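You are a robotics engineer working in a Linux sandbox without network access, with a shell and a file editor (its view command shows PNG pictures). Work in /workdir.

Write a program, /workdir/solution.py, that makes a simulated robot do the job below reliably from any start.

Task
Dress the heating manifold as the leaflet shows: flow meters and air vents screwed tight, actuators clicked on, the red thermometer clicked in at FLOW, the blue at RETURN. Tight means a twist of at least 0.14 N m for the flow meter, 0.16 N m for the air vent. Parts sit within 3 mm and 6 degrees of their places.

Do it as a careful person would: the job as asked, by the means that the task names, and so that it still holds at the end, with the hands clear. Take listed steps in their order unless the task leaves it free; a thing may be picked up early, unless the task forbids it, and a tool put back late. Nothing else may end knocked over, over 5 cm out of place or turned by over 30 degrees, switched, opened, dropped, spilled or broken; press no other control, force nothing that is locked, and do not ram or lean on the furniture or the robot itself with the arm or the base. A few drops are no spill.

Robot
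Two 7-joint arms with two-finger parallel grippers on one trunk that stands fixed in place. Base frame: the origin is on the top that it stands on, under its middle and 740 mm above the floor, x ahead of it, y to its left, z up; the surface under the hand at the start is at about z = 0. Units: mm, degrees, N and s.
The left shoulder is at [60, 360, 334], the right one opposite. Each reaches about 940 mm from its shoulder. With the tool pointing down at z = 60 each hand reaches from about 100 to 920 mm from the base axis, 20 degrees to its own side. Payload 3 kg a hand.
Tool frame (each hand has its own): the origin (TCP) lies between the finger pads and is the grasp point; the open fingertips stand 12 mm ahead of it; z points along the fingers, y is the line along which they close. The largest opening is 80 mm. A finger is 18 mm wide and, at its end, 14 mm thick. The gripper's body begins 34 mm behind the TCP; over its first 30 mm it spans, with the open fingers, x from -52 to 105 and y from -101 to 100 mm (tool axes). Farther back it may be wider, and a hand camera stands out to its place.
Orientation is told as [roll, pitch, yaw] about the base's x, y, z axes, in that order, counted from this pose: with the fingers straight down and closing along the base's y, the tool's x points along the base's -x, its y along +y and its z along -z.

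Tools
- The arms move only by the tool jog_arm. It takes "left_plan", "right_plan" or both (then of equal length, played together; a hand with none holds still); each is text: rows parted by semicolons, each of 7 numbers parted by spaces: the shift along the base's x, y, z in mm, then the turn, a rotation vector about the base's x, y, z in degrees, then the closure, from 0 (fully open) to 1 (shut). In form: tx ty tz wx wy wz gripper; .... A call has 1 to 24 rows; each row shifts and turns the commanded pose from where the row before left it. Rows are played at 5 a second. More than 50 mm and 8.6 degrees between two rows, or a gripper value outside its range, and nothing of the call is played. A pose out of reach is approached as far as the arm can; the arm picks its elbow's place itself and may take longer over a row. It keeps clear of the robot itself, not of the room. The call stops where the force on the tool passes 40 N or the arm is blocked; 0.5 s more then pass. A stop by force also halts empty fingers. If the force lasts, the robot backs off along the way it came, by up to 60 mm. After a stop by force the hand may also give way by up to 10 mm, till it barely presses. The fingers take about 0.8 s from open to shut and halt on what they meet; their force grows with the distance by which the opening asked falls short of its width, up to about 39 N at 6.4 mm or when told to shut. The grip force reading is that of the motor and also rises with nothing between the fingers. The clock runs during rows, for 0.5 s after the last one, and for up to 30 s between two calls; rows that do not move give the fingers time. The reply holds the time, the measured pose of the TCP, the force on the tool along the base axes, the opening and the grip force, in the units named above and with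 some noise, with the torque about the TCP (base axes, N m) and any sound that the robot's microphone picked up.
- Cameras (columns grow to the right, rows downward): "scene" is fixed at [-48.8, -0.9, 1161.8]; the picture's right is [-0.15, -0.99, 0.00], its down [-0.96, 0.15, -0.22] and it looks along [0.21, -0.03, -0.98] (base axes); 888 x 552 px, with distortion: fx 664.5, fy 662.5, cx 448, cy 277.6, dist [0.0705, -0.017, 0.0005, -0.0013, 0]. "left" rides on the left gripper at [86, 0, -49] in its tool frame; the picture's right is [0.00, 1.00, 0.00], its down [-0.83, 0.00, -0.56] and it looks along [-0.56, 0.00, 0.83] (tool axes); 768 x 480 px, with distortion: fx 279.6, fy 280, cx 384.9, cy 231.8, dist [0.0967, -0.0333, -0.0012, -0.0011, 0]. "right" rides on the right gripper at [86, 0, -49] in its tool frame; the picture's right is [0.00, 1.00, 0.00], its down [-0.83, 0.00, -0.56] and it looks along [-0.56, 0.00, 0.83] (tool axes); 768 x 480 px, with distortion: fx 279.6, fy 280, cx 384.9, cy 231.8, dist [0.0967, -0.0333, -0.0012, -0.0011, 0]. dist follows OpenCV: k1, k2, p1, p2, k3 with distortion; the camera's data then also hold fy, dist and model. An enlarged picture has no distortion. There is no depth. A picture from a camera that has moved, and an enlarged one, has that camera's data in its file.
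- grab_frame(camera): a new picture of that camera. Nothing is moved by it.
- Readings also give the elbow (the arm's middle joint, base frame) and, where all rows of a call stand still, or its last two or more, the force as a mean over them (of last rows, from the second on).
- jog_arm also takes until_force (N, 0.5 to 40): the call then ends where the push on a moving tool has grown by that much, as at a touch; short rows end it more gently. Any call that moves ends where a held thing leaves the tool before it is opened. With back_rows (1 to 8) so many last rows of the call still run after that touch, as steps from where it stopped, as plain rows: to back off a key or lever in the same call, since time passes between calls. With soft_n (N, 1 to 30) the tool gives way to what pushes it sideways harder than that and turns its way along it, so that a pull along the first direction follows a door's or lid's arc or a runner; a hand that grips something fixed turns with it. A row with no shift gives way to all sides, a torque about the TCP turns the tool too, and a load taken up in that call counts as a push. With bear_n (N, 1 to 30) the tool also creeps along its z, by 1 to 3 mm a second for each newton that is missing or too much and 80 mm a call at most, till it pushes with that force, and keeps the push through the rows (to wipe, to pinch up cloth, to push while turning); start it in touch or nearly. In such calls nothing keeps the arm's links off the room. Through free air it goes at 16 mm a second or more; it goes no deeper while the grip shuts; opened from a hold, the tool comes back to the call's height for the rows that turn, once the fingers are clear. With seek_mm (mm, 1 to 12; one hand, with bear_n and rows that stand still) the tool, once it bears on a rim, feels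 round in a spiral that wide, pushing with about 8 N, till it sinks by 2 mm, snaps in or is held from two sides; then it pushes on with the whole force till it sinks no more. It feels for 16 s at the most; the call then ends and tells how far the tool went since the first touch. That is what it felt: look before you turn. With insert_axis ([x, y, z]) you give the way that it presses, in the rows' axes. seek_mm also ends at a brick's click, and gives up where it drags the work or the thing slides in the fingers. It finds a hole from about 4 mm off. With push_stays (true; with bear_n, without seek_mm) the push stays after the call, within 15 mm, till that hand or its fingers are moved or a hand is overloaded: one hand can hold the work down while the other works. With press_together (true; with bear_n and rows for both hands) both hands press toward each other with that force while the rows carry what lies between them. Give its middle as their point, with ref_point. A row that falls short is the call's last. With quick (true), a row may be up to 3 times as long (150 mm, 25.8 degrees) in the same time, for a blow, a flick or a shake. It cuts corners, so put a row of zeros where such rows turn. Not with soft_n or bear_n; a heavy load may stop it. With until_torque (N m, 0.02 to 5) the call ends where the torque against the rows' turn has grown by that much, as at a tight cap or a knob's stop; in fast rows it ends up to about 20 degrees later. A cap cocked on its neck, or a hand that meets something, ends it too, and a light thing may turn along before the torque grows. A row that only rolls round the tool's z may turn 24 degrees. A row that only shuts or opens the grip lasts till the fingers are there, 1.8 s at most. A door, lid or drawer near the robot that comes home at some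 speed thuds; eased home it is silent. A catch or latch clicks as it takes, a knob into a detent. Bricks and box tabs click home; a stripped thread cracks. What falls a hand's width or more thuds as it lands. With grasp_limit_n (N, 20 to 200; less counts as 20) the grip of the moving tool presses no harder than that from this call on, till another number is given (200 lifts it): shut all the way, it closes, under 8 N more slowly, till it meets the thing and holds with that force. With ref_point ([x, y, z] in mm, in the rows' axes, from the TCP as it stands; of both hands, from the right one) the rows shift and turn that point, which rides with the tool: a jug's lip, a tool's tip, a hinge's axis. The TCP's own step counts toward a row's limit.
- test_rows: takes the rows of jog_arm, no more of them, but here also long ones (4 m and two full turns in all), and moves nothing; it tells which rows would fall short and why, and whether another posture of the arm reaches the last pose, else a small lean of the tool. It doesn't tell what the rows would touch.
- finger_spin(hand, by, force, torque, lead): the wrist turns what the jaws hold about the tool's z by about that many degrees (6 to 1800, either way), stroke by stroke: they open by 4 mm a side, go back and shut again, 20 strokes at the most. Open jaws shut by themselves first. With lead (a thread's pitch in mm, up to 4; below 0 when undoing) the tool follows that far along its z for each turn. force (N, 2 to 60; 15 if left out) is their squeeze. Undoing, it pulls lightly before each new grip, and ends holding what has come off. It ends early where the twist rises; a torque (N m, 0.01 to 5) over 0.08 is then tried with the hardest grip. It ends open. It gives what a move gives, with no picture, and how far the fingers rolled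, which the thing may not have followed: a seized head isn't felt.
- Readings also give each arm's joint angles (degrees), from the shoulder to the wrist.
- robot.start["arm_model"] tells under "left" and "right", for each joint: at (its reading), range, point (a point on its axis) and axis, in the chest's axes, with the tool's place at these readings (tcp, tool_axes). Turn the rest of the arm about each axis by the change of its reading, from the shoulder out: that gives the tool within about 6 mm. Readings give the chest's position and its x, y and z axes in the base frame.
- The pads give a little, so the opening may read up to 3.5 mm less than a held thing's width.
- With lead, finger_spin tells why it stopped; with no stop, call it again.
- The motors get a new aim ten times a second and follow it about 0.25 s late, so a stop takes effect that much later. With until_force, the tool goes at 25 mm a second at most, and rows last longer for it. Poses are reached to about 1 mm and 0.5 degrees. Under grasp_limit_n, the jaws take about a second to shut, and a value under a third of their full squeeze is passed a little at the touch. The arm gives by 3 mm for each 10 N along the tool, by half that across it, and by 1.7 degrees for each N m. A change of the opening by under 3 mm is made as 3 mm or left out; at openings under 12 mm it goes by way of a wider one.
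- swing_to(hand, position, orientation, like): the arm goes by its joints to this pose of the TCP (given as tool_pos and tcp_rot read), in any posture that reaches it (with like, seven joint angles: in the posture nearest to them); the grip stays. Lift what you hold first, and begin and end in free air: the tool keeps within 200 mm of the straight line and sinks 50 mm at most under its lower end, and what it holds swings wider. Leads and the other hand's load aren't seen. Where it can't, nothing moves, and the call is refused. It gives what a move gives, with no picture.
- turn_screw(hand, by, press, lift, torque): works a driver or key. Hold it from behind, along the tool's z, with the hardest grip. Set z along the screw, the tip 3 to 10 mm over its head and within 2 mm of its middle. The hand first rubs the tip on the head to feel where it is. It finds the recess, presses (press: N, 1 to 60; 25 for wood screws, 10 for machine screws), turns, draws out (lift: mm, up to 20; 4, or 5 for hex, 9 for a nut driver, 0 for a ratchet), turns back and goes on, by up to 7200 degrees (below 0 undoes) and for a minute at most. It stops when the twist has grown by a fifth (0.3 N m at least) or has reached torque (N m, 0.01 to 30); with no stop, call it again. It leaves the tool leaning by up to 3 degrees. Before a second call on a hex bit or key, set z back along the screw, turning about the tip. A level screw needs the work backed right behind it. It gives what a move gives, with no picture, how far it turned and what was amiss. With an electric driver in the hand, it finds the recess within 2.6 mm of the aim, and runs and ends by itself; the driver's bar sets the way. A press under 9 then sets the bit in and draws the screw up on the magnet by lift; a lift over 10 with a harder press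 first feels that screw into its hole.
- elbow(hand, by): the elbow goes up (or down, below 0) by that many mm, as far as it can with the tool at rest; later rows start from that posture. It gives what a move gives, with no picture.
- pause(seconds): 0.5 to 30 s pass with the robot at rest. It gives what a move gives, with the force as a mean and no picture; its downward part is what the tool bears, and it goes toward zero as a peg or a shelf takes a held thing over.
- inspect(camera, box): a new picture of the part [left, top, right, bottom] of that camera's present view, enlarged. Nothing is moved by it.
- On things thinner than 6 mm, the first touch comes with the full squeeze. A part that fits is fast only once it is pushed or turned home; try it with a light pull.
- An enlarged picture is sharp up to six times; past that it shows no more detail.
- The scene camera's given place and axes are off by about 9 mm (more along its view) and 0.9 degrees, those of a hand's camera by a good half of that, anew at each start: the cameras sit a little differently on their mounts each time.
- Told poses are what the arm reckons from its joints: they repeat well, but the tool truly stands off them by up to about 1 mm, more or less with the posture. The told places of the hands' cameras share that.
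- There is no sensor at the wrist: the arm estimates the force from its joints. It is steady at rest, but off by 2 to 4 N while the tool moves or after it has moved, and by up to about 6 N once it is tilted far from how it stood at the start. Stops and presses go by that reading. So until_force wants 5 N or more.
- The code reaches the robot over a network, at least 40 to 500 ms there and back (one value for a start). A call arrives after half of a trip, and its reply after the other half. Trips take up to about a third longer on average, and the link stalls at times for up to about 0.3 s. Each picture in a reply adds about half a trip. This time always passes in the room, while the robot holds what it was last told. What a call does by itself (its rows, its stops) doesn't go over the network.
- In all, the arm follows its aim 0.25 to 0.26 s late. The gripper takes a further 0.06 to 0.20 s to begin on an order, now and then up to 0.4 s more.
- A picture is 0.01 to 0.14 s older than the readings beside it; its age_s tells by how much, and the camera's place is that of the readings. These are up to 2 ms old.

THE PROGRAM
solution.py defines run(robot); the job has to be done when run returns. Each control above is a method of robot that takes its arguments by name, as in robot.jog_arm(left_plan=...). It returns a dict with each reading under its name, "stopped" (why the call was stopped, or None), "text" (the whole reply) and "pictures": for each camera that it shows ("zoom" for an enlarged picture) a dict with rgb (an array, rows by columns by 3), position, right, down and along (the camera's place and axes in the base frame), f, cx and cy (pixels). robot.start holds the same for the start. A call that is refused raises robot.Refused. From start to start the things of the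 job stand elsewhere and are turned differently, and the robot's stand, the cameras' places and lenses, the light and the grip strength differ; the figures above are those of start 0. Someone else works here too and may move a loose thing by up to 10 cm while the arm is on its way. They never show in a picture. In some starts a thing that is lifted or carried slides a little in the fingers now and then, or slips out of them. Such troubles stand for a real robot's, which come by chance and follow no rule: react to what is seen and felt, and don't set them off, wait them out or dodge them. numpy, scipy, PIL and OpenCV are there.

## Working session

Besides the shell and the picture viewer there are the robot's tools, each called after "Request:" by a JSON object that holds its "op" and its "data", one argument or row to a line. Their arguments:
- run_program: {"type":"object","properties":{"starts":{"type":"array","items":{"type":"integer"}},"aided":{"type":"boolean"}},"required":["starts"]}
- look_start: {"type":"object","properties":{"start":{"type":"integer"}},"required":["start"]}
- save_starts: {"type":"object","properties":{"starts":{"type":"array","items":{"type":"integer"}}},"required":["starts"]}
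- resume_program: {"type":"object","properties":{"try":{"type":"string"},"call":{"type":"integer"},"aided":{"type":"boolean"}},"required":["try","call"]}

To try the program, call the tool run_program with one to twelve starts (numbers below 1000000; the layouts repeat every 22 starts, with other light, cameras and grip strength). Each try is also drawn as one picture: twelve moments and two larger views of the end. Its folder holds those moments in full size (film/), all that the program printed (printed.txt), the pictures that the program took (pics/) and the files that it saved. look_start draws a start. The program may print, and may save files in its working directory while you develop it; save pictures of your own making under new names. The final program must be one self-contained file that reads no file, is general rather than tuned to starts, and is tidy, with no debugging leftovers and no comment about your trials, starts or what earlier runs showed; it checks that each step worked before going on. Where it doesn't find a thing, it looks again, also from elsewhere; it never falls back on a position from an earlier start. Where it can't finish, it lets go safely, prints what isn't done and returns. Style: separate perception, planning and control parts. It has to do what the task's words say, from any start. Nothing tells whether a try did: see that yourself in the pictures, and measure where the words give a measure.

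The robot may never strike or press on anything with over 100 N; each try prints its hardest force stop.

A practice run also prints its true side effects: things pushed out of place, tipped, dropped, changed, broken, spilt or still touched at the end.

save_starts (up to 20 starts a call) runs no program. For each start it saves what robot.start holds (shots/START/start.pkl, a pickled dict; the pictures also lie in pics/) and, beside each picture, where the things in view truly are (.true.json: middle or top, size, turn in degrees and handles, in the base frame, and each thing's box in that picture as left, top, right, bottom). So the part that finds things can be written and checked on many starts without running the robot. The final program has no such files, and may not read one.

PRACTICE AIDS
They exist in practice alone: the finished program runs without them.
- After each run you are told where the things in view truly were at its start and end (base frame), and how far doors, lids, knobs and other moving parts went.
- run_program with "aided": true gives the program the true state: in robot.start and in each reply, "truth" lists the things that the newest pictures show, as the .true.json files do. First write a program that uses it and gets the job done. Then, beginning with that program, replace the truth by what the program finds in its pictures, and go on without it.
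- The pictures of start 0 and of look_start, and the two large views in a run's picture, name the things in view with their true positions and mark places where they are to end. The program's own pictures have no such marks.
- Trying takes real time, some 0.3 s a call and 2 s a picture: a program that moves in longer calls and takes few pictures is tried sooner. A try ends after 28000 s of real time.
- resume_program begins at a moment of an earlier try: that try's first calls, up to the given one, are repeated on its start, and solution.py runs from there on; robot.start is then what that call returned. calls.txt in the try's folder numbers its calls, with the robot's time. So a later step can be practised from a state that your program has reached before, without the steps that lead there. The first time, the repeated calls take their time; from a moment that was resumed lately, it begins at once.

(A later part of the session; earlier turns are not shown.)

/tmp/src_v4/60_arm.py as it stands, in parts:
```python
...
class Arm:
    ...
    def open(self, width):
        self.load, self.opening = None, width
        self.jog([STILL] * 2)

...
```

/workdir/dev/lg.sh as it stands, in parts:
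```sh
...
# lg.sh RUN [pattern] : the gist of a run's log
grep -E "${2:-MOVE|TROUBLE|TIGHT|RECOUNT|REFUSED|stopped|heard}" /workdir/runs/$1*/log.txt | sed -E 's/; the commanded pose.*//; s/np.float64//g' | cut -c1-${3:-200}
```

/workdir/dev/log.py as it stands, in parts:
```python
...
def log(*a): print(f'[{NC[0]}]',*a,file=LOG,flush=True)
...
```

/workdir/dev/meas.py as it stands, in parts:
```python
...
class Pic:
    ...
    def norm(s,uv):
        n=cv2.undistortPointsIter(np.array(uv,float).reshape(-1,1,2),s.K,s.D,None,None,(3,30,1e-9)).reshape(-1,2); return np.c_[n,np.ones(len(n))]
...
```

```bash
cd /workdir; for s in 56 58 59 60; do echo == $s; grep -nE -B3 "TROUBLE the .*(slipped|did not close)" runs/044_start$s/log.txt | sed -E 's/; the commanded pose.*//; s/np.float64//g' | cut -c1-260; done
```

```text
== 56
327-[349] * jog_arm l {'until_force': 22} t=886 [539.1 353.6  84.3] F [-0.6  0.7 -6.1] w 31.0 q7 -178.3 T 0.22 
328-[350]   swing_to l  t=888 [498.7 341.2  74.4] F [-2.3  2.8 -4. ] w 31.0 q7 -94.5 T 0.47 
329-[351] * swing_to l  t=890 [491.1 342.3  77.6] F [-2.5  3.  -2.9] w 0.0 q7 -71.7 T 0.45 stopped (left hand): the held thing left the tool
330:[351] TROUBLE the air vent slipped out of the fingers
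--
802-[808] * jog_arm r {'until_force': 14} t=1807 [ 479.1 -499.3   38.4] F [ 0.9 -0.6  2.9] w 55.0 q7 -17.1 T 0.26 
803-[809] * jog_arm r {'grasp_limit_n': 200} t=1808 [ 479.  -499.4   38.4] F [ 0.9 -0.7  3. ] w 40.3 q7 -17.1 T 0.24 
804-[810] * jog_arm r {'until_force': 22} t=1810 [ 479.2 -499.2   75.4] F [ 0.9 -0.4  0.8] w 11.8 q7 -17.4 T -0.01 stopped in row 2 (right hand): the held thing left the tool
805:[810] TROUBLE the actuator slipped out of the fingers
== 58
320-[337] * jog_arm r {'grasp_limit_n': 200} t=806 [264.  189.8  16.5] F [-0.8 -1.2  1.8] w 14.8 q7 101.7 T -0.12 
321-[338] * jog_arm r {'until_force': 22} t=810 [263.9 190.3  81.3] F [ 0.1  0.2 -1.3] w 14.8 q7 85.1 T -0.24 
322-[339] * swing_to r  t=811 [267.3 197.1 161.1] F [ 0.4 -0.8  0.6] w 0.0 q7 67.3 T -0.13 heard: thud | stopped (right hand): the held thing left the tool
323:[339] TROUBLE the flow meter slipped out of the fingers
--
828-[837] * jog_arm r {'grasp_limit_n': 200} t=1911 [ 396.  -375.3   37.8] F [-0.1  0.5  1.5] w 40.5 q7 -56.0 T -0.13 
829-[838] * jog_arm r {'until_force': 22} t=1915 [ 395.9 -375.4  103. ] F [ 0.7  0.8 -2. ] w 40.5 q7 -52.8 T -0.15 
830-[839] * swing_to r  t=1916 [ 399.3 -376.4  177.4] F [ 0.1  0.5 -0.4] w 0.0 q7 -51.9 T -0.2 stopped (right hand): the held thing left the tool
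831:[839] TROUBLE the actuator slipped out of the fingers
== 59
204-[221] * jog_arm l {'grasp_limit_n': 200} t=499 [397.  353.2  16.1] F [-0.6  0.4  1.5] w 15.0 q7 -180.3 T 0.01 
205-[222] * jog_arm l {'until_force': 22} t=502 [396.5 353.   81.9] F [ 1.1  3.  -1.5] w 15.0 q7 -180.6 T 0.08 
206-[223] * swing_to l  t=505 [403.3 354.5  78.6] F [-0.5  2.2 -0.4] w 0.0 q7 -87.3 T 0.18 stopped (left hand): the held thing left the tool
207:[223] TROUBLE the flow meter slipped out of the fingers
--
223-[239] * jog_arm l {'until_force': 14} t=528 [303.1 329.6  16.1] F [ 0.7 -0.4  1.7] w 30.0 q7 -9.6 T 0.19 
224-[240] * jog_arm l {'grasp_limit_n': 200} t=529 [303.1 329.6  16. ] F [ 0.6 -0.4  1.6] w 15.0 q7 -9.6 T 0.18 
225-[241] * jog_arm l {'until_force': 22} t=532 [302.2 329.5  59.8] F [ 1.  -0.5 -2.2] w 0.0 q7 2.1 T 0.01 stopped in row 3 (left hand): the held thing left the tool
226:[241] TROUBLE the flow meter slipped out of the fingers
--
251-[266]   swing_to l  t=566 [459.8 509.2  50.1] F [ 1.3 -0.7  0.3] w 15.4 q7 16.4 T 0.13 
252-[267]   swing_to l  t=568 [444.8 565.5  57. ] F [ 0.4  2.1 -0.9] w 15.4 q7 18.4 T 0.1 
253-[268] * swing_to l  t=569 [423.3 566.5  62.1] F [-1.9  0.7  1.5] w 0.0 q7 19.1 T -0.07 stopped (left hand): the held thing left the tool
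254:[268] TROUBLE the flow meter slipped out of the fingers
--
284-[297] * jog_arm l {'until_force': 14} t=614 [441.4 561.8  15.9] F [-0.4 -0.6  0.1] w 30.4 q7 -171.6 T 0.18 
285-[298] * jog_arm l {'grasp_limit_n': 200} t=616 [441.4 561.8  15.9] F [-0.3 -0.7  0.2] w 15.2 q7 -171.6 T 0.18 
286-[299] * jog_arm l {'until_force': 22} t=617 [441.4 561.7  49.1] F [ 0.9 -1.  -1. ] w 0.0 q7 -170.9 T 0.0 stopped in row 2 (left hand): the held thing left the tool
287:[299] TROUBLE the flow meter slipped out of the fingers
--
324-[335] * jog_arm l {'until_force': 22} t=677 [479.3 499.7 109.5] F [ 1.4 -0.4 -1.1] w 15.5 q7 -18.4 T 0.08 
325-[336]   swing_to l  t=678 [479.3 500.3 199.7] F [ 0.7 -1.9 -1.3] w 15.5 q7 -19.1 T 0.08 
326-[337] * swing_to l  t=680 [509.3 426.5 197. ] F [ 0.  -0.1 -0.9] w 0.0 q7 -25.5 T 0.09 heard: thud | stopped (left hand): the held thing left the tool
327:[337] TROUBLE the flow meter slipped out of the fingers
--
630-[648]   jog_arm r  t=1484 [189.2  76.   77. ] F [-1.3 -1.4  1.7] w 49.2 q7 73.9 T 0.02 
631-[649] * jog_arm r {'until_force': 14} t=1487 [188.8  76.2  20. ] F [-1.  -1.2  2. ] w 49.2 q7 74.3 T -0.1 
632-[650] * jog_arm r {'grasp_limit_n': 200} t=1489 [188.9  76.2  20.1] F [-1.  -1.1  2. ] w 0.0 q7 74.3 T -0.08 
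633:[650] TROUBLE the fingers did not close on the locking collar
--
758-[770] * jog_arm l {'until_force': 14} t=1676 [480.6 350.   20.4] F [-1.3 -0.5  0.1] w 48.2 q7 0.3 T 0.22 
759-[771] * jog_arm l {'grasp_limit_n': 200} t=1677 [480.5 350.1  20.5] F [-1.4 -0.6 -0.2] w 32.9 q7 0.1 T 0.18 
760-[772] * jog_arm l {'until_force': 22} t=1679 [480.  350.   55.9] F [-1.4 -0.5 -1.5] w 0.0 q7 0.3 T 0.21 stopped in row 2 (left hand): the held thing left the tool
761:[772] TROUBLE the locking collar slipped out of the fingers
--
1018-[1019] * jog_arm r {'until_force': 14} t=2054 [ 574.4 -337.    20.4] F [-1.7 -0.4 -0.2] w 55.4 q7 -44.1 T -0.19 
1019-[1020] * jog_arm r {'grasp_limit_n': 200} t=2056 [ 574.4 -336.8   20.3] F [-1.7 -0.1  0.3] w 40.2 q7 -44.1 T -0.2 
1020-[1021] * jog_arm r {'until_force': 22} t=2060 [ 574.  -337.    85.4] F [-1.8 -1.4  0.6] w 6.1 q7 -42.8 T -0.11 stopped in row 4 (right hand): the held thing left the tool
1021:[1021] TROUBLE the actuator slipped out of the fingers
== 60
107-[123] * jog_arm l {'until_force': 14} t=319 [446.4 544.9  16.3] F [-0.1 -2.   3.3] w 30.4 q7 -189.9 T 0.04 
108-[124] * jog_arm l {'grasp_limit_n': 200} t=321 [446.4 544.9  16.3] F [-0.1 -1.8  3.3] w 15.0 q7 -189.9 T 0.04 
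109-[125] * jog_arm l {'until_force': 22} t=323 [446.5 544.9  46.1] F [-0.1 -0.4  0.7] w 0.0 q7 -190.7 T -0.16 stopped in row 2 (left hand): the held thing left the tool
110:[125] TROUBLE the flow meter slipped out of the fingers
--
195-[212] * jog_arm l {'until_force': 14} t=560 [475.  236.8  14.7] F [-0.2 -1.5  2.9] w 29.7 q7 7.3 T 0.11 
196-[213] * jog_arm l {'grasp_limit_n': 200} t=562 [475.  236.8  14.7] F [-0.6 -1.5  3.1] w 15.0 q7 7.3 T 0.15 
197-[214] * jog_arm l {'until_force': 22} t=563 [475.2 236.7  40.6] F [-0.8 -0.2  0.9] w 0.0 q7 7.5 T -0.03 stopped in row 2 (left hand): the held thing left the tool
198:[214] TROUBLE the flow meter slipped out of the fingers
--
650-[666] * jog_arm l {'until_force': 14} t=1738 [ 180.2 -200.7   14. ] F [-1.1 -0.5  1.9] w 46.9 q7 -31.9 T 0.32 
651-[667] * jog_arm l {'grasp_limit_n': 200} t=1739 [ 180.2 -200.7   14.1] F [-1.1 -0.8  1.9] w 31.8 q7 -31.9 T 0.32 
652-[668] * jog_arm l {'until_force': 22} t=1742 [ 180.  -200.3   78.4] F [-0.2  0.5  0.9] w 0.0 q7 -33.6 T 0.19 stopped in row 3 (left hand): the held thing left the tool
653:[668] TROUBLE the adapter ring slipped out of the fingers
--
689-[703]   jog_arm r  t=1806 [ 180.8 -385.4   75.3] F [ 1.6  1.2 -1.1] w 47.2 q7 -0.2 T -0.1 
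690-[704] * jog_arm r {'until_force': 14} t=1810 [ 180.4 -385.5   18.6] F [ 1.5  0.4 -2. ] w 47.2 q7 -0.1 T -0.14 
691-[705] * jog_arm r {'grasp_limit_n': 200} t=1812 [ 180.3 -385.5   18.6] F [ 1.4  0.4 -1.9] w 0.0 q7 -0.1 T -0.15 
692:[705] TROUBLE the fingers did not close on the adapter ring
```

View /workdir/runs/044_start58/film.png

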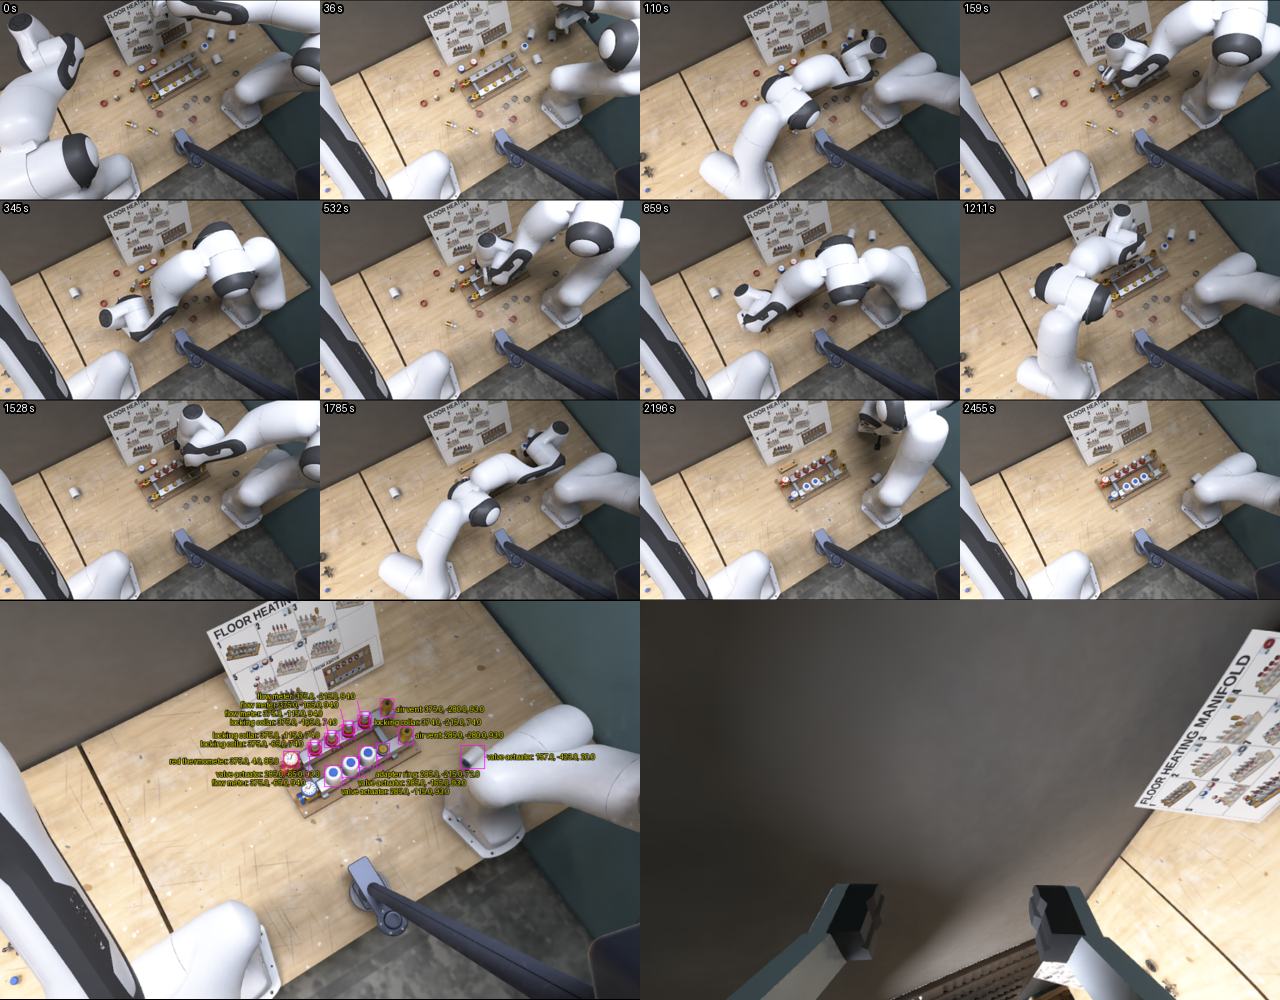

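View /workdir/runs/044_start59/film.png

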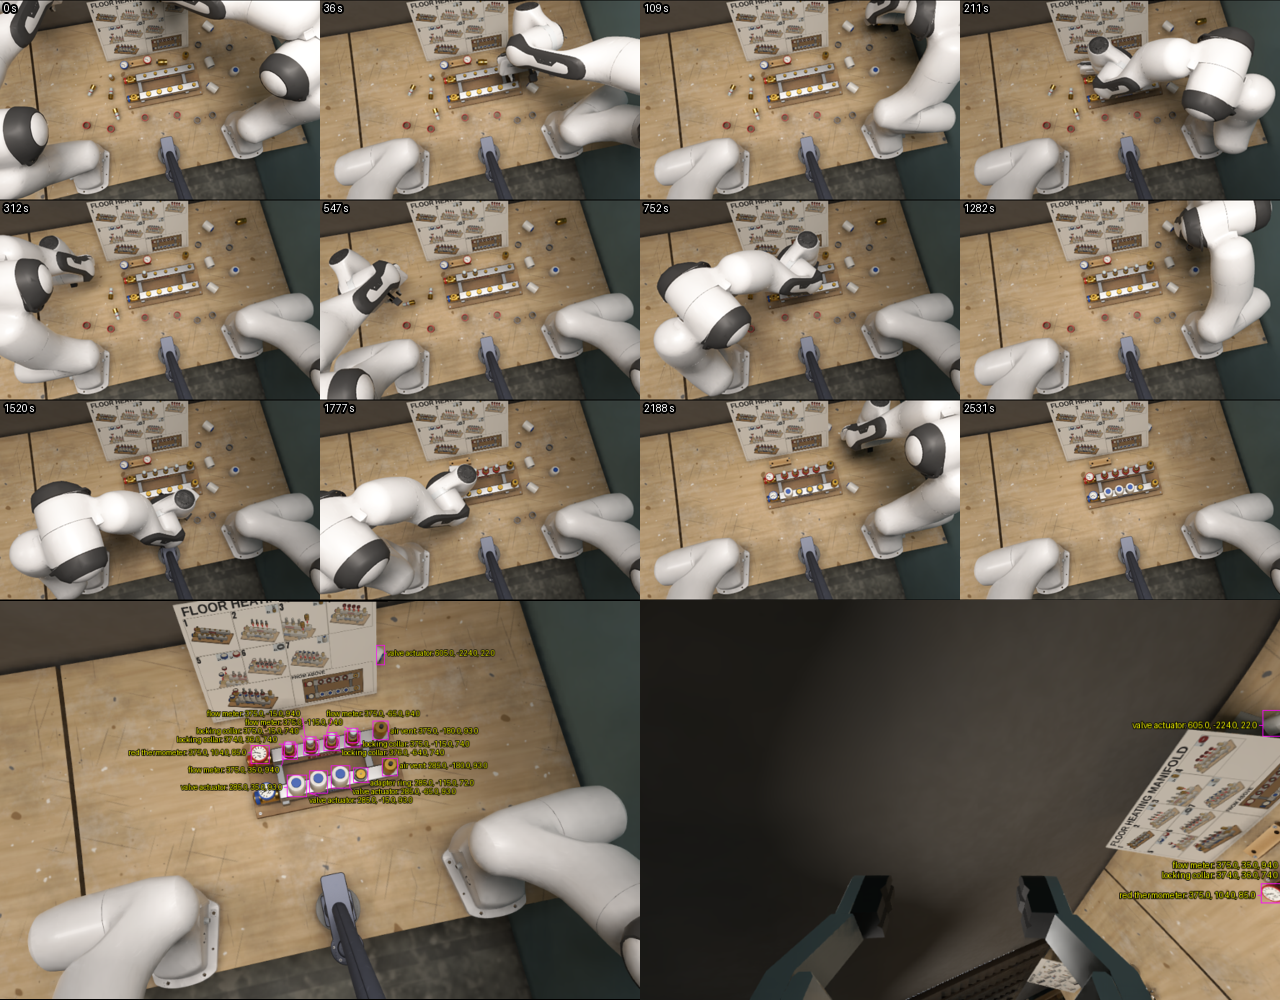

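```bash
cd /workdir; cat > dev/slips.py <<'E'
import glob,re,numpy as np
num=lambda s:np.array([float(x) for x in re.findall(r'-?\d+\.?\d*',s)])
for f in sorted(glob.glob('runs/*/log.txt')):
    L=open(f).read().split('\n')
    if not L or not L[0].startswith(('[1]','[0]')): continue
    for i,l in enumerate(L):
        m=re.search(r'TROUBLE the (.*) slipped',l)
        if not m: continue
        kind=m[1]; p=num(re.search(r't=\d+ \[([^\]]*)\]',L[i-1])[1]); mv=[x for x in L[:i] if 'MOVE' in x]
        end=None
        for x in L[i:]:
            if 'RECOUNT' in x:
                new=x.split(' new ')[1].split('missing')[0]
                k=re.search(r"\('"+kind+r"', \[([^\]]*)\], (\d+)",new)
                if k: end=(num(k[1]),k[2]); break
        print(f[5:16],l.split()[0],kind[:12].ljust(12),L[i-1].split()[2][:5],p,'->',end, None if end is None else round(np.linalg.norm((end[0]-p)[:2])), re.search(r'(left|right) \S+( t\S+)?',mv[-1])[0] if mv else '')
E
python3 dev/slips.py; dev/L 044_start60 695 708 220; ls runs/044_start60 | grep -E "o0(69|70)"
```

```text
026_start22 [303] flow meter   swing [379.4 235.8 110.6] -> None None right h42 t72
026_start22 [525] locking coll swing [235.2 -35.7 111.6] -> None None left h20 t0.0
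026_start22 [802] actuator     swing [ 317.2 -516.3   86.5] -> None None right h35 t70
035_start27 [62] air vent     jog_a [ 467.9 -206.4   81.1] -> (array([ 428., -213.,   27.]), '0') 40 left h28 t110
035_start27 [238] flow meter   jog_a [533.6 240.1  81.7] -> (array([490., 275.,  11.]), '97') 56 left h42 t72
035_start27 [293] flow meter   jog_a [475.6 285.3  81.3] -> (array([495., 284.,  11.]), '97') 19 right h42 t72
035_start27 [1089] red thermome l [386.   76.1 151.2] -> (array([452., 265.,  16.]), '180') 200 left h25 t60
035_start27 [1539] actuator     swing [ 448.  -239.2  184.4] -> (array([ 484., -229.,   26.]), '180') 37 left h35 t70
039_start44 [230] flow meter   jog_a [374.6 -65.2 168.9] -> None None left h44 t0
039_start44 [282] flow meter   jog_a [376.  -62.9 169. ] -> None None left h44 t0
039_start44 [326] flow meter   jog_a [375.5 -64.5 168.3] -> None None left h44 t0
039_start44 [573] air vent     swing [ 462.5 -201.5  117. ] -> (array([ 465., -202.,   27.]), '0') 3 left h37 t0
039_start44 [619] air vent     swing [ 383.6 -228.7  131.9] -> None None left h37 t0
039_start44 [667] air vent     jog_a [ 375.3 -226.   158.2] -> None None left h37 t0
039_start44 [769] air vent     jog_a [ 371.4 -228.   131.3] -> None None left h37 t0
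039_start50 [321] flow meter   jog_a [385.3 -65.1 171.2] -> (array([446., 205.,  11.]), '97') 277 right h44 t0
039_start50 [413] flow meter   swing [378.1 -63.4 155.1] -> (array([254., 105.,  11.]), '97') 209 right h44 t0
039_start50 [934] flow meter   jog_a [ 386.3 -156.2  138.7] -> (array([393., 206.,  11.]), '97') 362 right h44 t0
039_start50 [1100] flow meter   swing [450.9 136.5 121.4] -> (array([393., 206.,  11.]), '97') 90 left h44 t0
039_start50 [2396] adapter ring jog_a [ 216.9 -197.6   80.5] -> (array([ 210., -209.,    6.]), '0') 13 left h9.5 t-15
041_start44 [312] flow meter   swing [303.  268.6  80.9] -> (array([168., 233.,  11.]), '97') 140 right h42 t72
041_start44 [739] adapter ring jog_a [483.6 300.5  39.7] -> (array([479., 301.,   6.]), '0') 5 left h9.5 t25
041_start54 [62] flow meter   swing [249.1 191.4 120.8] -> (array([187., 193.,  11.]), '97') 62 right h11 t110
044_start56 [351] air vent     swing [491.1 342.3  77.6] -> (array([439., 368.,  16.]), '90') 58 left h34 t70
044_start56 [810] actuator     jog_a [ 479.2 -499.2   75.4] -> (array([ 478., -508.,   26.]), '0') 9 right h38 t0
044_start58 [339] flow meter   swing [267.3 197.1 161.1] -> (array([254., 191.,  11.]), '97') 15 right h42 t72
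044_start58 [839] actuator     swing [ 399.3 -376.4  177.4] -> (array([ 156., -422.,   20.]), '90') 248 right h38 t0
044_start59 [223] flow meter   swing [403.3 354.5  78.6] -> (array([300., 312.,  11.]), '97') 112 left h42 t72
044_start59 [241] flow meter   jog_a [302.2 329.5  59.8] -> (array([312., 324.,  11.]), '97') 11 left h42 t72
044_start59 [268] flow meter   swing [423.3 566.5  62.1] -> (array([365., 639.,  11.]), '97') 93 left h42 t72
044_start59 [299] flow meter   jog_a [441.4 561.7  49.1] -> (array([428., 549.,  11.]), '97') 18 left h42 t72
044_start59 [337] flow meter   swing [509.3 426.5 197. ] -> (array([468., 469.,  11.]), '97') 59 left h44 t0
044_start59 [772] locking coll jog_a [480.  350.   55.9] -> (array([480., 349.,   8.]), '0') 1 left h20 t0
044_start59 [1021] actuator     jog_a [ 574.  -337.    85.4] -> None None right h35 t70
044_start60 [125] flow meter   jog_a [446.5 544.9  46.1] -> (array([430., 544.,  11.]), '97') 17 left h42 t72
044_start60 [214] flow meter   jog_a [475.2 236.7  40.6] -> (array([459., 240.,  11.]), '97') 17 left h46 t-90
044_start60 [668] adapter ring jog_a [ 180.  -200.3   78.4] -> (array([ 183., -201.,    6.]), '0') 3 left h14 t0
[695]   locate_fitted adapter ring d=[-0.1 -0.4 -0.2] ang=0.1 s=0.69
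[695] MOVE adapter ring ^ right h14.3 t55 s0 r0 [ 173.4 -384.9    5.5] tilt 0 -> [ 580.  -500.     5.5] cost 1.3 0.6 cpu 100
[696]   swing_to l  t=1794 [527.6  72.6 469.7] F [-0.4 -0.7 -0.4] w 47.2 q7 -27.6 T 0.36 
[697]   swing_to l  t=1797 [385.1 388.4 915.8] F [-0.7 -0.6 -1. ] w 47.2 q7 -89.2 T 0.22 
[698]   jog_arm r  t=1798 [ 385.1 -331.5  915.2] F [ 1.6 -1.9 -0.2] w 47.2 q7 -90.0 T 0.2 
[699]   swing_to r  t=1802 [ 255.4 -396.4  100.6] F [ 0.8  0.6 -1.5] w 47.2 q7 -8.1 T -0.19 
[700]   swing_to r  t=1803 [ 178.6 -386.    83.8] F [ 1.8  0.7 -2.1] w 47.2 q7 -0.2 T -0.11 
[701]   jog_arm r  t=1804 [ 179.4 -386.3   83.8] F [ 1.7  0.9 -2.3] w 47.2 q7 -0.3 T -0.09 
[702]   locate_resting adapter ring d=[1.2 0.2 0. ] ang=0.0 s=0.95
[703]   jog_arm r  t=1806 [ 180.8 -385.4   75.3] F [ 1.6  1.2 -1.1] w 47.2 q7 -0.2 T -0.1 
[704] * jog_arm r {'until_force': 14} t=1810 [ 180.4 -385.5   18.6] F [ 1.5  0.4 -2. ] w 47.2 q7 -0.1 T -0.14 
[705] * jog_arm r {'grasp_limit_n': 200} t=1812 [ 180.3 -385.5   18.6] F [ 1.4  0.4 -1.9] w 0.0 q7 -0.1 T -0.15 
[705] TROUBLE the fingers did not close on the adapter ring
[706]   jog_arm r  t=1814 [ 180.4 -385.4   18.5] F [ 1.5  0.4 -1.9] w 47.2 q7 -0.1 T -0.16 
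[707]   jog_arm r  t=1815 [ 180.4 -385.4   83.2] F [ 2.6  1.8 -2.2] w 47.2 q7 -0.2 T -0.01 
[707] RECOUNT gone [] new [] missing ['adapter ring', 'actuator'] cpu 100
[708]   swing_to r  t=1818 [ 481.4 -395.3  286.4] F [-1.1 -1.3 -0.3] w 47.2 q7 -35.6 T -0.1 
o0695_fitted.jpg
o0702_resting.jpg
```

```bash
cd /workdir; cat dev/jm.py dev/st.py dev/off.py dev/why.py; cat src/30_find.py
```

```text
import sys,glob,cv2,numpy as np
d=glob.glob('/workdir/runs/'+sys.argv[1]+'*')[0]; fs=sorted(glob.glob(d+'/o*.jpg'))
if len(sys.argv)>2: fs=[f for f in fs if any((a.isdigit() and int(f.split('/o')[-1][:4])==int(a)) or (not a.isdigit() and '-' not in a and a in f.split('/')[-1]) or ('-' in a and int(a.split('-')[0])<=int(f.split('/o')[-1][:4])<=int(a.split('-')[1])) for a in sys.argv[2:])]
fs=fs[:24]; cols=min(len(fs),4 if len(fs)<=12 else 6); w=min(500,1560//cols); h=w*480//600; M=np.zeros((h*-(-len(fs)//cols),w*cols,3),'u1')
for k,f in enumerate(fs):
    i=cv2.resize(cv2.imread(f)[:,84:684],(w,h),interpolation=cv2.INTER_AREA); cv2.putText(i,f.split('/')[-1][1:-4],(2,12),0,.45,(255,255,0),1); M[k//cols*h:k//cols*h+h,k%cols*w:k%cols*w+w]=i
cv2.imwrite('/workdir/v/m.png',M)
exec(open('/workdir/dev/off.py').read())
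KN={k.name:k for k in KINDS}
def state(run,call,n=None):
    f=glob.glob(f'/workdir/runs/{run}*/state{call:04d}.pkl')[0] if call else glob.glob(f'/workdir/runs/{run}*/world.pkl')[0]
    D=pickle.load(open(f,'rb')); s=start(int(run.split('start')[1])%22)
    w=World({h:Chain(s['arm_model'][h],Pose(s['chest position'],np.transpose(s['chest axes']))) for h in HANDS})
    w.manifold=Manifold(Pose(*D['manifold'])); w.leaflet=Pose(*D['leaflet']); w.surveyed=True; w.joints={h:w.parked(h) for h in HANDS}
    w.parts=[Part(KN[n],Pose(p,Q),s,x) for (n,p,Q),s,x in zip(D['parts'],D['seated'],D['perched'])]
    A=Agenda(w)
    for s,i in zip(A.seats,D.get('seats',[])): s.part=None if i is None else w.parts[i]
    return w,A
def cams_of(run,call):
    D=pickle.load(open(glob.glob(f'/workdir/runs/{run}*/state{call:04d}.pkl')[0],'rb')); C={}
    for h,e in D['cams'].items(): c=C[h]=Camera(); c.error=Pose(*e[:2]); c.table=e[2]
    return C
def view_of(run,call,cam,w,opening=60):
    f=[f for f in glob.glob(f'/workdir/runs/{run}*/pics/*.png') if int(os.path.basename(f).split('_')[0])==call][0]
    return load(f,cam,w.furniture(),opening)
def view_of(run,call,cam,w,opening=60):
    d=glob.glob(f'/workdir/runs/{run}*')[0]
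    calls=[int(l.split()[0]) for l in open(d+'/calls.txt') if l.split() and l.split()[-1] in('inspect','grab_frame')]
    fs=sorted((f for f in glob.glob(d+'/pics/*.png') if '/000_' not in f),key=lambda f:int(os.path.basename(f).split('_')[0]))
    return load(fs[calls.index(call)],cam,w.furniture(),opening)
"""offline helpers"""
import glob,json,os,pickle,time,sys
from PIL import Image
exec(''.join(open(f).read() for f in sorted(glob.glob('/workdir/src/[0-8]*.py'))))
np.set_printoptions(precision=2,suppress=True,linewidth=170)
def pic(f):
    j=json.load(open(f[:-4]+'.json')); j['rgb']=np.array(Image.open(f).convert('RGB')); return j
def load(f,cam,screens=(),opening=80):
    v=View(pic(f),cam); tool=v.told*HAND_CAMERA.inverse(); v.name=os.path.basename(f)
    v.screens=[s.moved(tool) for s in fingers(opening)+HAND[:1]]+STAND+list(screens); return v
def draw(v,bodies,solids=(),gamma=.8,up=1):
    im=(255*(v.rgb/255.)**gamma).astype('u1'); im=cv2.resize(im,None,fx=up,fy=up,interpolation=cv2.INTER_CUBIC)
    def dots(P,col):
        px,seen=v.look(P)
        for u in (px[seen]+.5)*up-.5: cv2.circle(im,(int(u[0]*16),int(u[1]*16)),10,col,-1,cv2.LINE_AA,4)
    for shape,pose in bodies: dots(shape.edges(pose,v.pose.p,max(1,3/up/v.scale(pose.p)))[0],(0,255,0))
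    for s in solids:
        P=s.surface(4); L=np.abs(s.pose.local(P))/s.half
        dots(P[(((L>.999).sum(1)>=2) if not s.cylinder else (L[:,2]>.999)&(np.hypot(L[:,0],L[:,1])>.99))&(P[:,2]>-1)],(255,0,255))
    return im
def mont(ims,cols,scale=1,out='/workdir/v/m.png',rot=True):
    ims=[cv2.resize(i[::-1,::-1] if rot else i,None,fx=scale,fy=scale,interpolation=cv2.INTER_AREA) for i in ims]; h=max(i.shape[0] for i in ims); w=max(i.shape[1] for i in ims)
    M=np.zeros((h*-(-len(ims)//cols),w*cols,3),'u1')
    for k,i in enumerate(ims): M[k//cols*h:k//cols*h+i.shape[0],k%cols*w:k%cols*w+i.shape[1]]=i
    Image.fromarray(M).save(out)
def start(n): return pickle.load(open(f'/workdir/shots/{n}/start.pkl','rb'))
class Fake:
    """kinematic stand-in for the robot"""
    class Refused(Exception): pass
    def __init__(s,n):
        s.start=start(n); s.r={k:v for k,v in s.start.items() if k not in('pictures','arm_model')}; s.n=0
        s.ch={h:Chain(s.start['arm_model'][h],Pose(s.start['chest position'],np.transpose(s.start['chest axes']))) for h in HANDS}
    def swing_to(s,hand,position,orientation,like):
        s.n+=1; s.r=dict(s.r); s.r.update({hand+'_tool_pos':position,hand+'_tcp_rot':orientation,hand+'_joint angles':like}); return s.r
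    def jog_arm(s,**k): return s.r
    def grab_frame(s,camera): print('   pic',camera,np.round(s.r[camera+'_tool_pos']),np.round(s.r[camera+'_tcp_rot']),np.round(s.r[camera+'_joint angles']),s.n); return {'pictures':s.start['pictures']}
    def inspect(s,camera,box): return {'pictures':{'zoom':s.start['pictures'][camera]}}
def survey_of(d):
    """calibrated views of a survey run"""
    cams={h:Camera() for h in HANDS}; W=[];Z=[]; last=None
    for f in sorted(glob.glob(d+'/pics/*.png')):
        k=f[:-4].split('_')[-1]
        if '/000_' in f or k=='scene': continue
        if k=='zoom': Z.append(load(f,cams[last]))
        else: last=k; W.append(load(f,cams[k]))
    Z=Z[:-1]
    for h in HANDS: learn_table(cams[h],[v for v in W if v.camera is cams[h]])
    m0=find_manifold(W); ms={h:calibrate(c,[v for v in W+Z if v.camera is c],m0) for h,c in cams.items()}
    for h in HANDS: cams[h].m=ms[h]
    a,b=ms.values(); m=Manifold(Pose((a.pose.p+b.pose.p)/2,turn(UP*(heading_of(a.pose.R[:,0]+b.pose.R[:,0])))))
    for v in W+Z: v.screens+=m.solids; v.__dict__.pop('depth',None)
    lf=find_leaflet(W,m)
    for v in W+Z: v.screens.append(Leaflet.solid(lf)); v.__dict__.pop('depth',None)
    return W,Z,m,lf,cams,pickle.load(open(d+'/truth.pkl','rb'))
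def cached(d):
    f='/tmp/cache_'+os.path.basename(d)+'.pkl'
    if not os.path.exists(f):
        W,Z,m,lf,cams,T=survey_of(d); pickle.dump(([(v.name,[h for h in HANDS if cams[h] is v.camera][0]) for v in W+Z],len(W),(m.pose.p,m.pose.R),(lf.p,lf.R),{h:(c.error.p,c.error.R,c.table) for h,c in cams.items()},T),open(f,'wb'))
    names,n,m,lf,cs,T=pickle.load(open(f,'rb')); m=Manifold(Pose(*m)); lf=Pose(*lf); cams={h:Camera() for h in HANDS}
    for h,c in cams.items(): c.error=Pose(*cs[h][:2]); c.table=cs[h][2]
    V=[load(d+'/pics/'+k,cams[h],m.solids+[Leaflet.solid(lf)]) for k,h in names]
    return V[:n],V[n:],m,lf,cams,T
SURVEYS=sorted(glob.glob('/workdir/runs/019_*')+glob.glob('/workdir/runs/020_*'))
def truth_error(kind,pose,T):
    c=[t for t in T if kind.name in t['name']]
    if not c: return None
    t=min(c,key=lambda t:np.linalg.norm(kind.middle(pose)-t['centre'])); d=kind.middle(pose)-t['centre']
    return d,angle_between(pose.axis,direction(t['yaw'],t['tilt']))
def found(d):
    return [([k for k in KINDS if k.name==n][0],Pose(p,R)) for n,p,R in pickle.load(open('/tmp/found_'+os.path.basename(d)+'.pkl','rb'))]
def crop(v,k,P,size=200,r=55,dots=True):
    c=k.middle(P); u=v.look(c[None])[0][0]; h=r*v.scale(c); up=size/2/h
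    A=np.array([[up,0,size/2-up*u[0]],[0,up,size/2-up*u[1]]])
    im=cv2.warpAffine((255*(v.rgb/255.)**.8).astype('u1'),A,(size,size),flags=cv2.INTER_CUBIC)
    if dots:
        px,seen=v.look(k.edges(P,v.pose.p,r*8/size)[0])
        for w in px[seen]@A[:,:2].T+A[:,2]: cv2.circle(im,(int(w[0]*16),int(w[1]*16)),8,(0,255,0),-1,cv2.LINE_AA,4)
    return im
# why.py "[(layout,(x,y),filled)]"
exec(open('/workdir/dev/eval_plan.py').read().split("if __name__")[0])
from collections import Counter
def why(r,tool,width,rise):
    if tool.axis[2]>-.25: return 'up'
    P=tool(hand_points(round(width+5)))
    if P[:,2].min()<1: return 'table'
    Q=np.vstack([P,P+rise*UP,P+rise/2*UP])
    if r.room(tool,width,rise) is None:
        i=int(np.argmin([s.distance(Q).min() for s in r.for_hand.solids])); D=r.for_hand.solids[i].distance(Q); return 'hit%d@%s:%.0f'%(i,','.join('%d'%x for x in tool.local(P[D.argmin()%len(P)])),D.min())
    low=r.chain.solve(tool)
    if low is None: return 'ik'
    high=r.chain.solve(tool.shifted(rise*UP),low)
    if high is None or np.abs(high-low).max()>35: return 'ik2'
    gap=min(arm_gap(r.chain,q,r.for_arm) for q in (low,high)); aw=max(r.chain.awkwardness(q) for q in (low,high))
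    if gap<8: return 'arm:%.0f'%gap
    return ('awk:%.1f'%-aw) if aw>3 else 'OK:%.1f'%-r._stop(tool,width,rise,0).cost
def plot(w,p,R=260):
    im=np.full((520,520,3),255,'u1'); c=p.middle; sc=260/R
    for s in w.things()+KEEP_OUT:
        P=s.surface(4 if s.half.max()<300 else 12); P=P[(P[:,2]>0)&(P[:,2]<200)]
        for q in P: cv2.circle(im,(int(260-(q[1]-c[1])*sc),int(260-(q[0]-c[0])*sc)),0,(int(q[2]),80,200-int(q[2])),-1)
    return im
def case(n,xy,filled):
    w=world_of(f'/workdir/dev/worlds/{n}.pkl'); p=min(w.parts,key=lambda p:np.linalg.norm(p.middle[:2]-xy)); S=leaflet_steps(w.manifold); done={s.kind for s in S[:filled]}
    w.parts=[q for q in w.parts if q is p or q.kind not in done|{p.kind}]+[Part(s.kind,s.pose,True) for s in S[:filled]]
    print('=====',n,p.kind.name,p.middle,'local',w.manifold.pose.local(p.middle),'axis',p.pose.axis,'leaflet',w.manifold.pose.local(w.leaflet.p)); IM.append(plot(w,p))
    for sd in HANDS:
        r=Reach(w,sd,w.things([p])); res=[]
        for T,tag in ((FITTING,'fit'),(STANDING,'stand'),(SHIFTING,'shift')):
            for g in T[p.kind]:
                for t in g.taking(p.kind,p.pose):
                    if r.chain.solve(t) is None: continue
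                    res.append((why(r,t,g.straddle,65),tag,(g.height,g.tilt,g.skew,g.roll) if isinstance(g,Grip) else ('P',g.above,round(angle_between(t.axis,-UP))),round(heading_of(t.R[:,0]))))
        print(sd,Counter(re.match(r'[a-zA-Z]+\d*',x[0])[0] for x in res).most_common())
        for pre in ('OK','awk','arm','hit'):
            for x in sorted([x for x in res if x[0].startswith(pre)],key=lambda x:-float(x[0].split(':')[1]))[:3]: print('    ',*x)
    return w,p
if __name__=='__main__':
    IM=[]
    for a in eval(sys.argv[1]): w,p=case(*a)
    print({i:(s.pose.p.round().tolist()) for i,s in enumerate(w.furniture())}); mont(IM,3,rot=False)
LIKELY, SURE = 0.45, 0.75
IN_PLACE = np.zeros((1, 3))


def colour_match(view, kind, pose, shifts):
    """For each shift of a pose: how well the part's faces have their colours, and how much of them is in sight."""
    points, colours, areas = kind.skin(pose, view.pose.p, 3.5)
    pixels, seen = view.look(points + shifts[:, None])
    agree = np.take_along_axis(sample(view.colours, pixels), colours[None, :, None], 2)[..., 0]
    weights = seen * areas / np.sqrt(np.bincount(colours, areas))[colours]
    return np.sum(agree * weights, 1) / (weights.sum(1) + 1e-6), seen @ areas / areas.sum()


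def edge_match(view, kind, pose, shifts, tolerance):
    """For each shift of a pose: how much of the part's outline lies on edges of the picture."""
    points, tangents = kind.edges(pose, view.pose.p, 3.5)
    pixels, seen = view.look(points + shifts[:, None])
    scale = view.scale(kind.middle(pose))
    blur = max(tolerance * scale, 1.0)
    normals = across(view, points, tangents) * 1.3 * blur
    tones = view.tones(blur * 0.8)
    over, along = (np.linalg.norm(sample(tones, pixels + way) - sample(tones, pixels - way), axis=2)
                   for way in (normals, normals[:, ::-1] * [1, -1]))
    flat = pixels[len(shifts) // 2] / scale
    weights = seen / np.sum(ramp(np.linalg.norm(flat - flat[:, None], axis=2), 3, 0), 1)
    return np.sum(ramp(over - 2 * along, 0.01, 0.1) * weights, 1) / (weights.sum(1) + 1e-6)


def likeness(view, kind, pose, shifts=IN_PLACE, tolerance=0.7):
    """For each shift of a pose: how well the picture shows the part there (0 to 1), and how much of it is in sight."""
    colour, in_sight = colour_match(view, kind, pose, shifts)
    return np.sqrt(colour * edge_match(view, kind, pose, shifts, tolerance)), in_sight


def best_views(views, kind, pose, count):
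    """The views that show most of a part, and show it largest."""
    probes = pose(grid([-kind.radius, kind.radius], [-kind.radius, kind.radius], [0.3, 0.9]) * [0.7, 0.7, kind.height])
    merits = []
    for view in views:
        steep = unit(view.pose.p - pose.p)[2]
        merits.append(view.look(probes)[1].mean() ** 3 * view.scale(pose.p) * ramp(steep, 0.2, 0.8))
    return [views[i] for i in np.argsort(merits)[::-1][:count] if merits[i] > 0.25 * max(merits) > 0]


def judge(views, kind, pose, shifts=IN_PLACE, tolerance=0.7):
    """The likeness over several views, for each shift."""
    if not views:
        return np.zeros(len(shifts))
    scores, weights = np.moveaxis([likeness(view, kind, pose, shifts, tolerance) for view in views], 1, 0)
    return np.sum(scores * weights ** 2, 0) / np.maximum(np.sum(weights ** 2, 0), 0.3 * len(views))


def refine(views, shape, pose, spreads, reaches, frame=np.eye(3)):
    """Fits a pose to the pictures. The spreads are those of its shift and its turn, in the axes of frame."""
    middle = pose.at(shape.height / 2)

    def place(numbers):
        return pose.turned(turn(frame @ numbers[3:]), middle).shifted(frame @ numbers[:3])

    return place(fit(lambda numbers: [(view, shape, place(numbers)) for view in views], spreads, reaches))


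def refine_resting(views, kind, pose, manifold, reaches=(2.5, 1.8, 1.2, 0.8)):
    """Fits a part that rests on the ground. Only a thermometer may lean on something at an angle of its own."""
    tilt = kind.settled(angle_between(pose.axis, UP))
    if 20 < tilt < 70:
        return refine(views, kind, pose, (4, 4, 2, 8, 8, 10), reaches)
    fitted = refine(views, kind, pose, (4, 4, 0.4, 0.4, 0.4, 10), reaches)
    return kind.resting(manifold.ground(kind.middle(fitted)), heading_of(fitted.axis), tilt)


def colour_peaks(views, colour, level, size, cells):
    """The cells over which the views agree most on a colour at some height."""
    total, count = np.zeros((2, *cells.shape[:2]), np.float32)
    for view in views:
        pixels, seen = view.look(cells + level * UP)
        total += sample(view.colours, pixels)[..., colour] * seen
        count += seen
    pitch = np.linalg.norm(cells[0, 0] - cells[0, 1])
    share = cv2.GaussianBlur(total / np.maximum(count, 1), (0, 0), 0.75 * size / pitch)
    return cells[(share >= cv2.dilate(share, np.ones((7, 7)))) & (share > 0.08)]


def guesses(views, kind, tilt, manifold, cells):
    """Rough poses of what might be parts of a kind that rest at a tilt."""
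    colour, height = kind.mark
    shifts = grid(*[span(max(8, 0.7 * kind.radius), 2)] * 2, [0])
    poses = [kind.resting(np.zeros(3), heading, tilt) for heading in range(0, 360 if tilt % 180 else 1, 15)]
    for peak in colour_peaks(views, colour, poses[0].at(height)[2], kind.radius, cells):
        placed = [pose.shifted(manifold.ground(peak) - pose.at(height) * [1, 1, 0]) for pose in poses]
        chosen = best_views(views, kind, placed[0], 2)
        if judge(chosen, kind, placed[0], shifts, 2.0).max() < 0.15:
            continue
        scores = np.array([judge(chosen, kind, pose, shifts, 1.5) for pose in placed])
        best = scores.max(1)
        for i in np.argsort(best)[::-1]:
            if best[i] > max(0.3, 0.8 * best.max()) and best[i] >= max(best[i - 1], best[(i + 1) % len(best)]):
                yield placed[i].shifted(shifts[scores[i].argmax()])


def sunk_in(kind, pose, solids):
    """Whether a part would stand inside one of the solids."""
    core = pose(np.outer([kind.mark[1], 0.75 * kind.height], UP))
    return any(solid.distance(core).min() < 4 for solid in solids)


def find_parts(views, manifold, kinds, middle, reach, taken):
    """Lists (score, kind, pose) for the loose parts near a place and outside the taken room, the surest first."""
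    xs, ys = (middle[i] + span(reach[i], 3) for i in range(2))
    cells = grid(xs, ys, [0]).reshape(len(xs), len(ys), 3)
    found = []
    for kind, tilt in ((kind, tilt) for kind in kinds for tilt in (0.0, *kind.tilts)):
        for pose in guesses(views, kind, tilt, manifold, cells):
            if manifold.on_table(pose.p) and not sunk_in(kind, pose, taken):
                chosen = best_views(views, kind, pose, 4)
                pose = refine_resting(chosen, kind, pose, manifold)
                found.append((float(judge(chosen, kind, pose)[0]), kind, pose))
    kept, taken = [], list(taken)
    for score, kind, pose in sorted(found, key=lambda entry: -entry[0]):
        if score > LIKELY and not sunk_in(kind, pose, taken):
            kept.append((score, kind, pose))
            taken += [solid.moved(pose) for solid in kind.solids]
    return kept


def is_gone(views, kind, pose):
    """Whether the pictures have a good sight of a part's place and do not show it there."""
    clear = [view for view in best_views(views, kind, pose, 3)
             if likeness(view, kind, pose)[1][0] > 0.9 and view.scale(pose.p) > 0.7]
    shifts = grid(span(3, 1.5), span(3, 1.5), [0])
    return bool(clear) and max(judge([view], kind, pose, shifts).max() for view in clear) < 0.8 * LIKELY


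def locate_resting(views, kind, pose, manifold):
    """The exact pose of a part that rests about where it is expected, and how sure that is."""
    shifts = grid(span(6, 1), span(6, 1), [0])
    pose = pose.shifted(shifts[judge(views, kind, pose, shifts, 1.0).argmax()])
    pose = refine_resting(views, kind, pose, manifold, (2, 1.5, 1, 0.7, 0.5))
    return pose, float(judge(views, kind, pose, tolerance=0.5)[0])


def locate_held(view, kind, pose, tool):
    """The exact pose of a part between the fingers, where it may have slid or swung, and how sure that is.
    A grey part is told by its outline alone, since what lies behind it is often grey as well."""

    def merit(candidate, shifts, tolerance):
        colour = 1.0 if kind.mark[0] == PALE else colour_match(view, kind, candidate, shifts)[0]
        slide = np.linalg.norm(kind.middle(candidate) + shifts - kind.middle(pose), axis=1)
        return (np.sqrt(colour) * edge_match(view, kind, candidate, shifts, tolerance)
                - slide / 80 - angle_between(candidate.axis, pose.axis) / 150)

    shifts, starts = grid(span(8, 1), [0], span(11, 1)) @ tool.R.T, []
    for swing in span(20, 5):
        swung = pose.turned(turn(swing * tool.R[:, 1]), tool.p)
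        merits = merit(swung, shifts, 0.7)
        starts.append((merits.max(), swung.shifted(shifts[merits.argmax()])))
    starts = [pose] + [start for _, start in sorted(starts, key=lambda entry: -entry[0])[:4]]
    fits = [refine([view], kind, start, (3, 0.7, 3, 0.7, 4, 0.7), (2, 1.5, 1, 0.7, 0.5, 0.4), tool.R) for start in starts]
    best = max(fits, key=lambda fitted: merit(fitted, IN_PLACE, 0.3)[0])
    return best, float(edge_match(view, kind, best, IN_PLACE, 0.4)[0])


def locate_guide(view, shape, pose):
    """The shift over the table that puts a stud, a well or a fitted part where the picture shows it."""
    return refine([view], shape, pose, (1.5, 1.5, 0.1, 0.1, 0.1, 0.1), (2, 1.5, 1, 0.7, 0.5)).p - pose.p


def locate_fitted(view, kind, pose):
    """The pose of a part on its guide, where it may stand too high, and how sure that is."""
    rises = grid([0], [0], np.arange(-2, 16, 0.5))
    pose = pose.shifted(rises[judge([view], kind, pose, rises, 0.5).argmax()])
    pose = refine([view], kind, pose, (0.3, 0.3, 2, 1, 1, 0.1), (1.2, 0.8, 0.6, 0.4))
    return pose, float(judge([view], kind, pose, tolerance=0.5)[0])
```

```bash
cd /workdir; python3 dev/jm.py 044_start60 702; ls runs/044_start60/pics | tail -60 | head -60 | tr '\n' ' '; grep -nE "inspect|grab" runs/044_start60/calls.txt | awk -F: '{print $2}' | awk '$1>695 && $1<765' | head -40
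```

```text
922_left.json 922_left.png 925_left.json 925_left.png 928_left.json 928_left.png 931_left.json 931_left.png 932_zoom.json 932_zoom.png 935_left.json 935_left.png 936_zoom.json 936_zoom.png 939_left.json 939_left.png 940_zoom.json 940_zoom.png 944_right.json 944_right.png 947_right.json 947_right.png 951_right.json 951_right.png 954_right.json 954_right.png 957_right.json 957_right.png 958_zoom.json 958_zoom.png 961_right.json 961_right.png 962_zoom.json 962_zoom.png 965_right.json 965_right.png 966_zoom.json 966_zoom.png 970_left.json 970_left.png 973_left.json 973_left.png 977_left.json 977_left.png 981_left.json 981_left.png 984_left.json 984_left.png 985_zoom.json 985_zoom.png 988_left.json 988_left.png 989_zoom.json 989_zoom.png 992_left.json 992_left.png 993_zoom.json 993_zoom.png 997_right.json 997_right.png 702 1804.6 s inspect
712 1825.6 s grab_frame
715 1829.4 s grab_frame
719 1834.5 s grab_frame
723 1839.8 s grab_frame
726 1844.0 s grab_frame
727 1844.6 s inspect
730 1849.4 s grab_frame
731 1850.0 s inspect
734 1854.8 s grab_frame
735 1855.4 s inspect
739 1862.1 s grab_frame
742 1866.0 s grab_frame
746 1871.1 s grab_frame
749 1874.6 s grab_frame
752 1878.2 s grab_frame
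753 1878.9 s inspect
756 1883.5 s grab_frame
757 1884.1 s inspect
760 1889.0 s grab_frame
761 1889.6 s inspect
```

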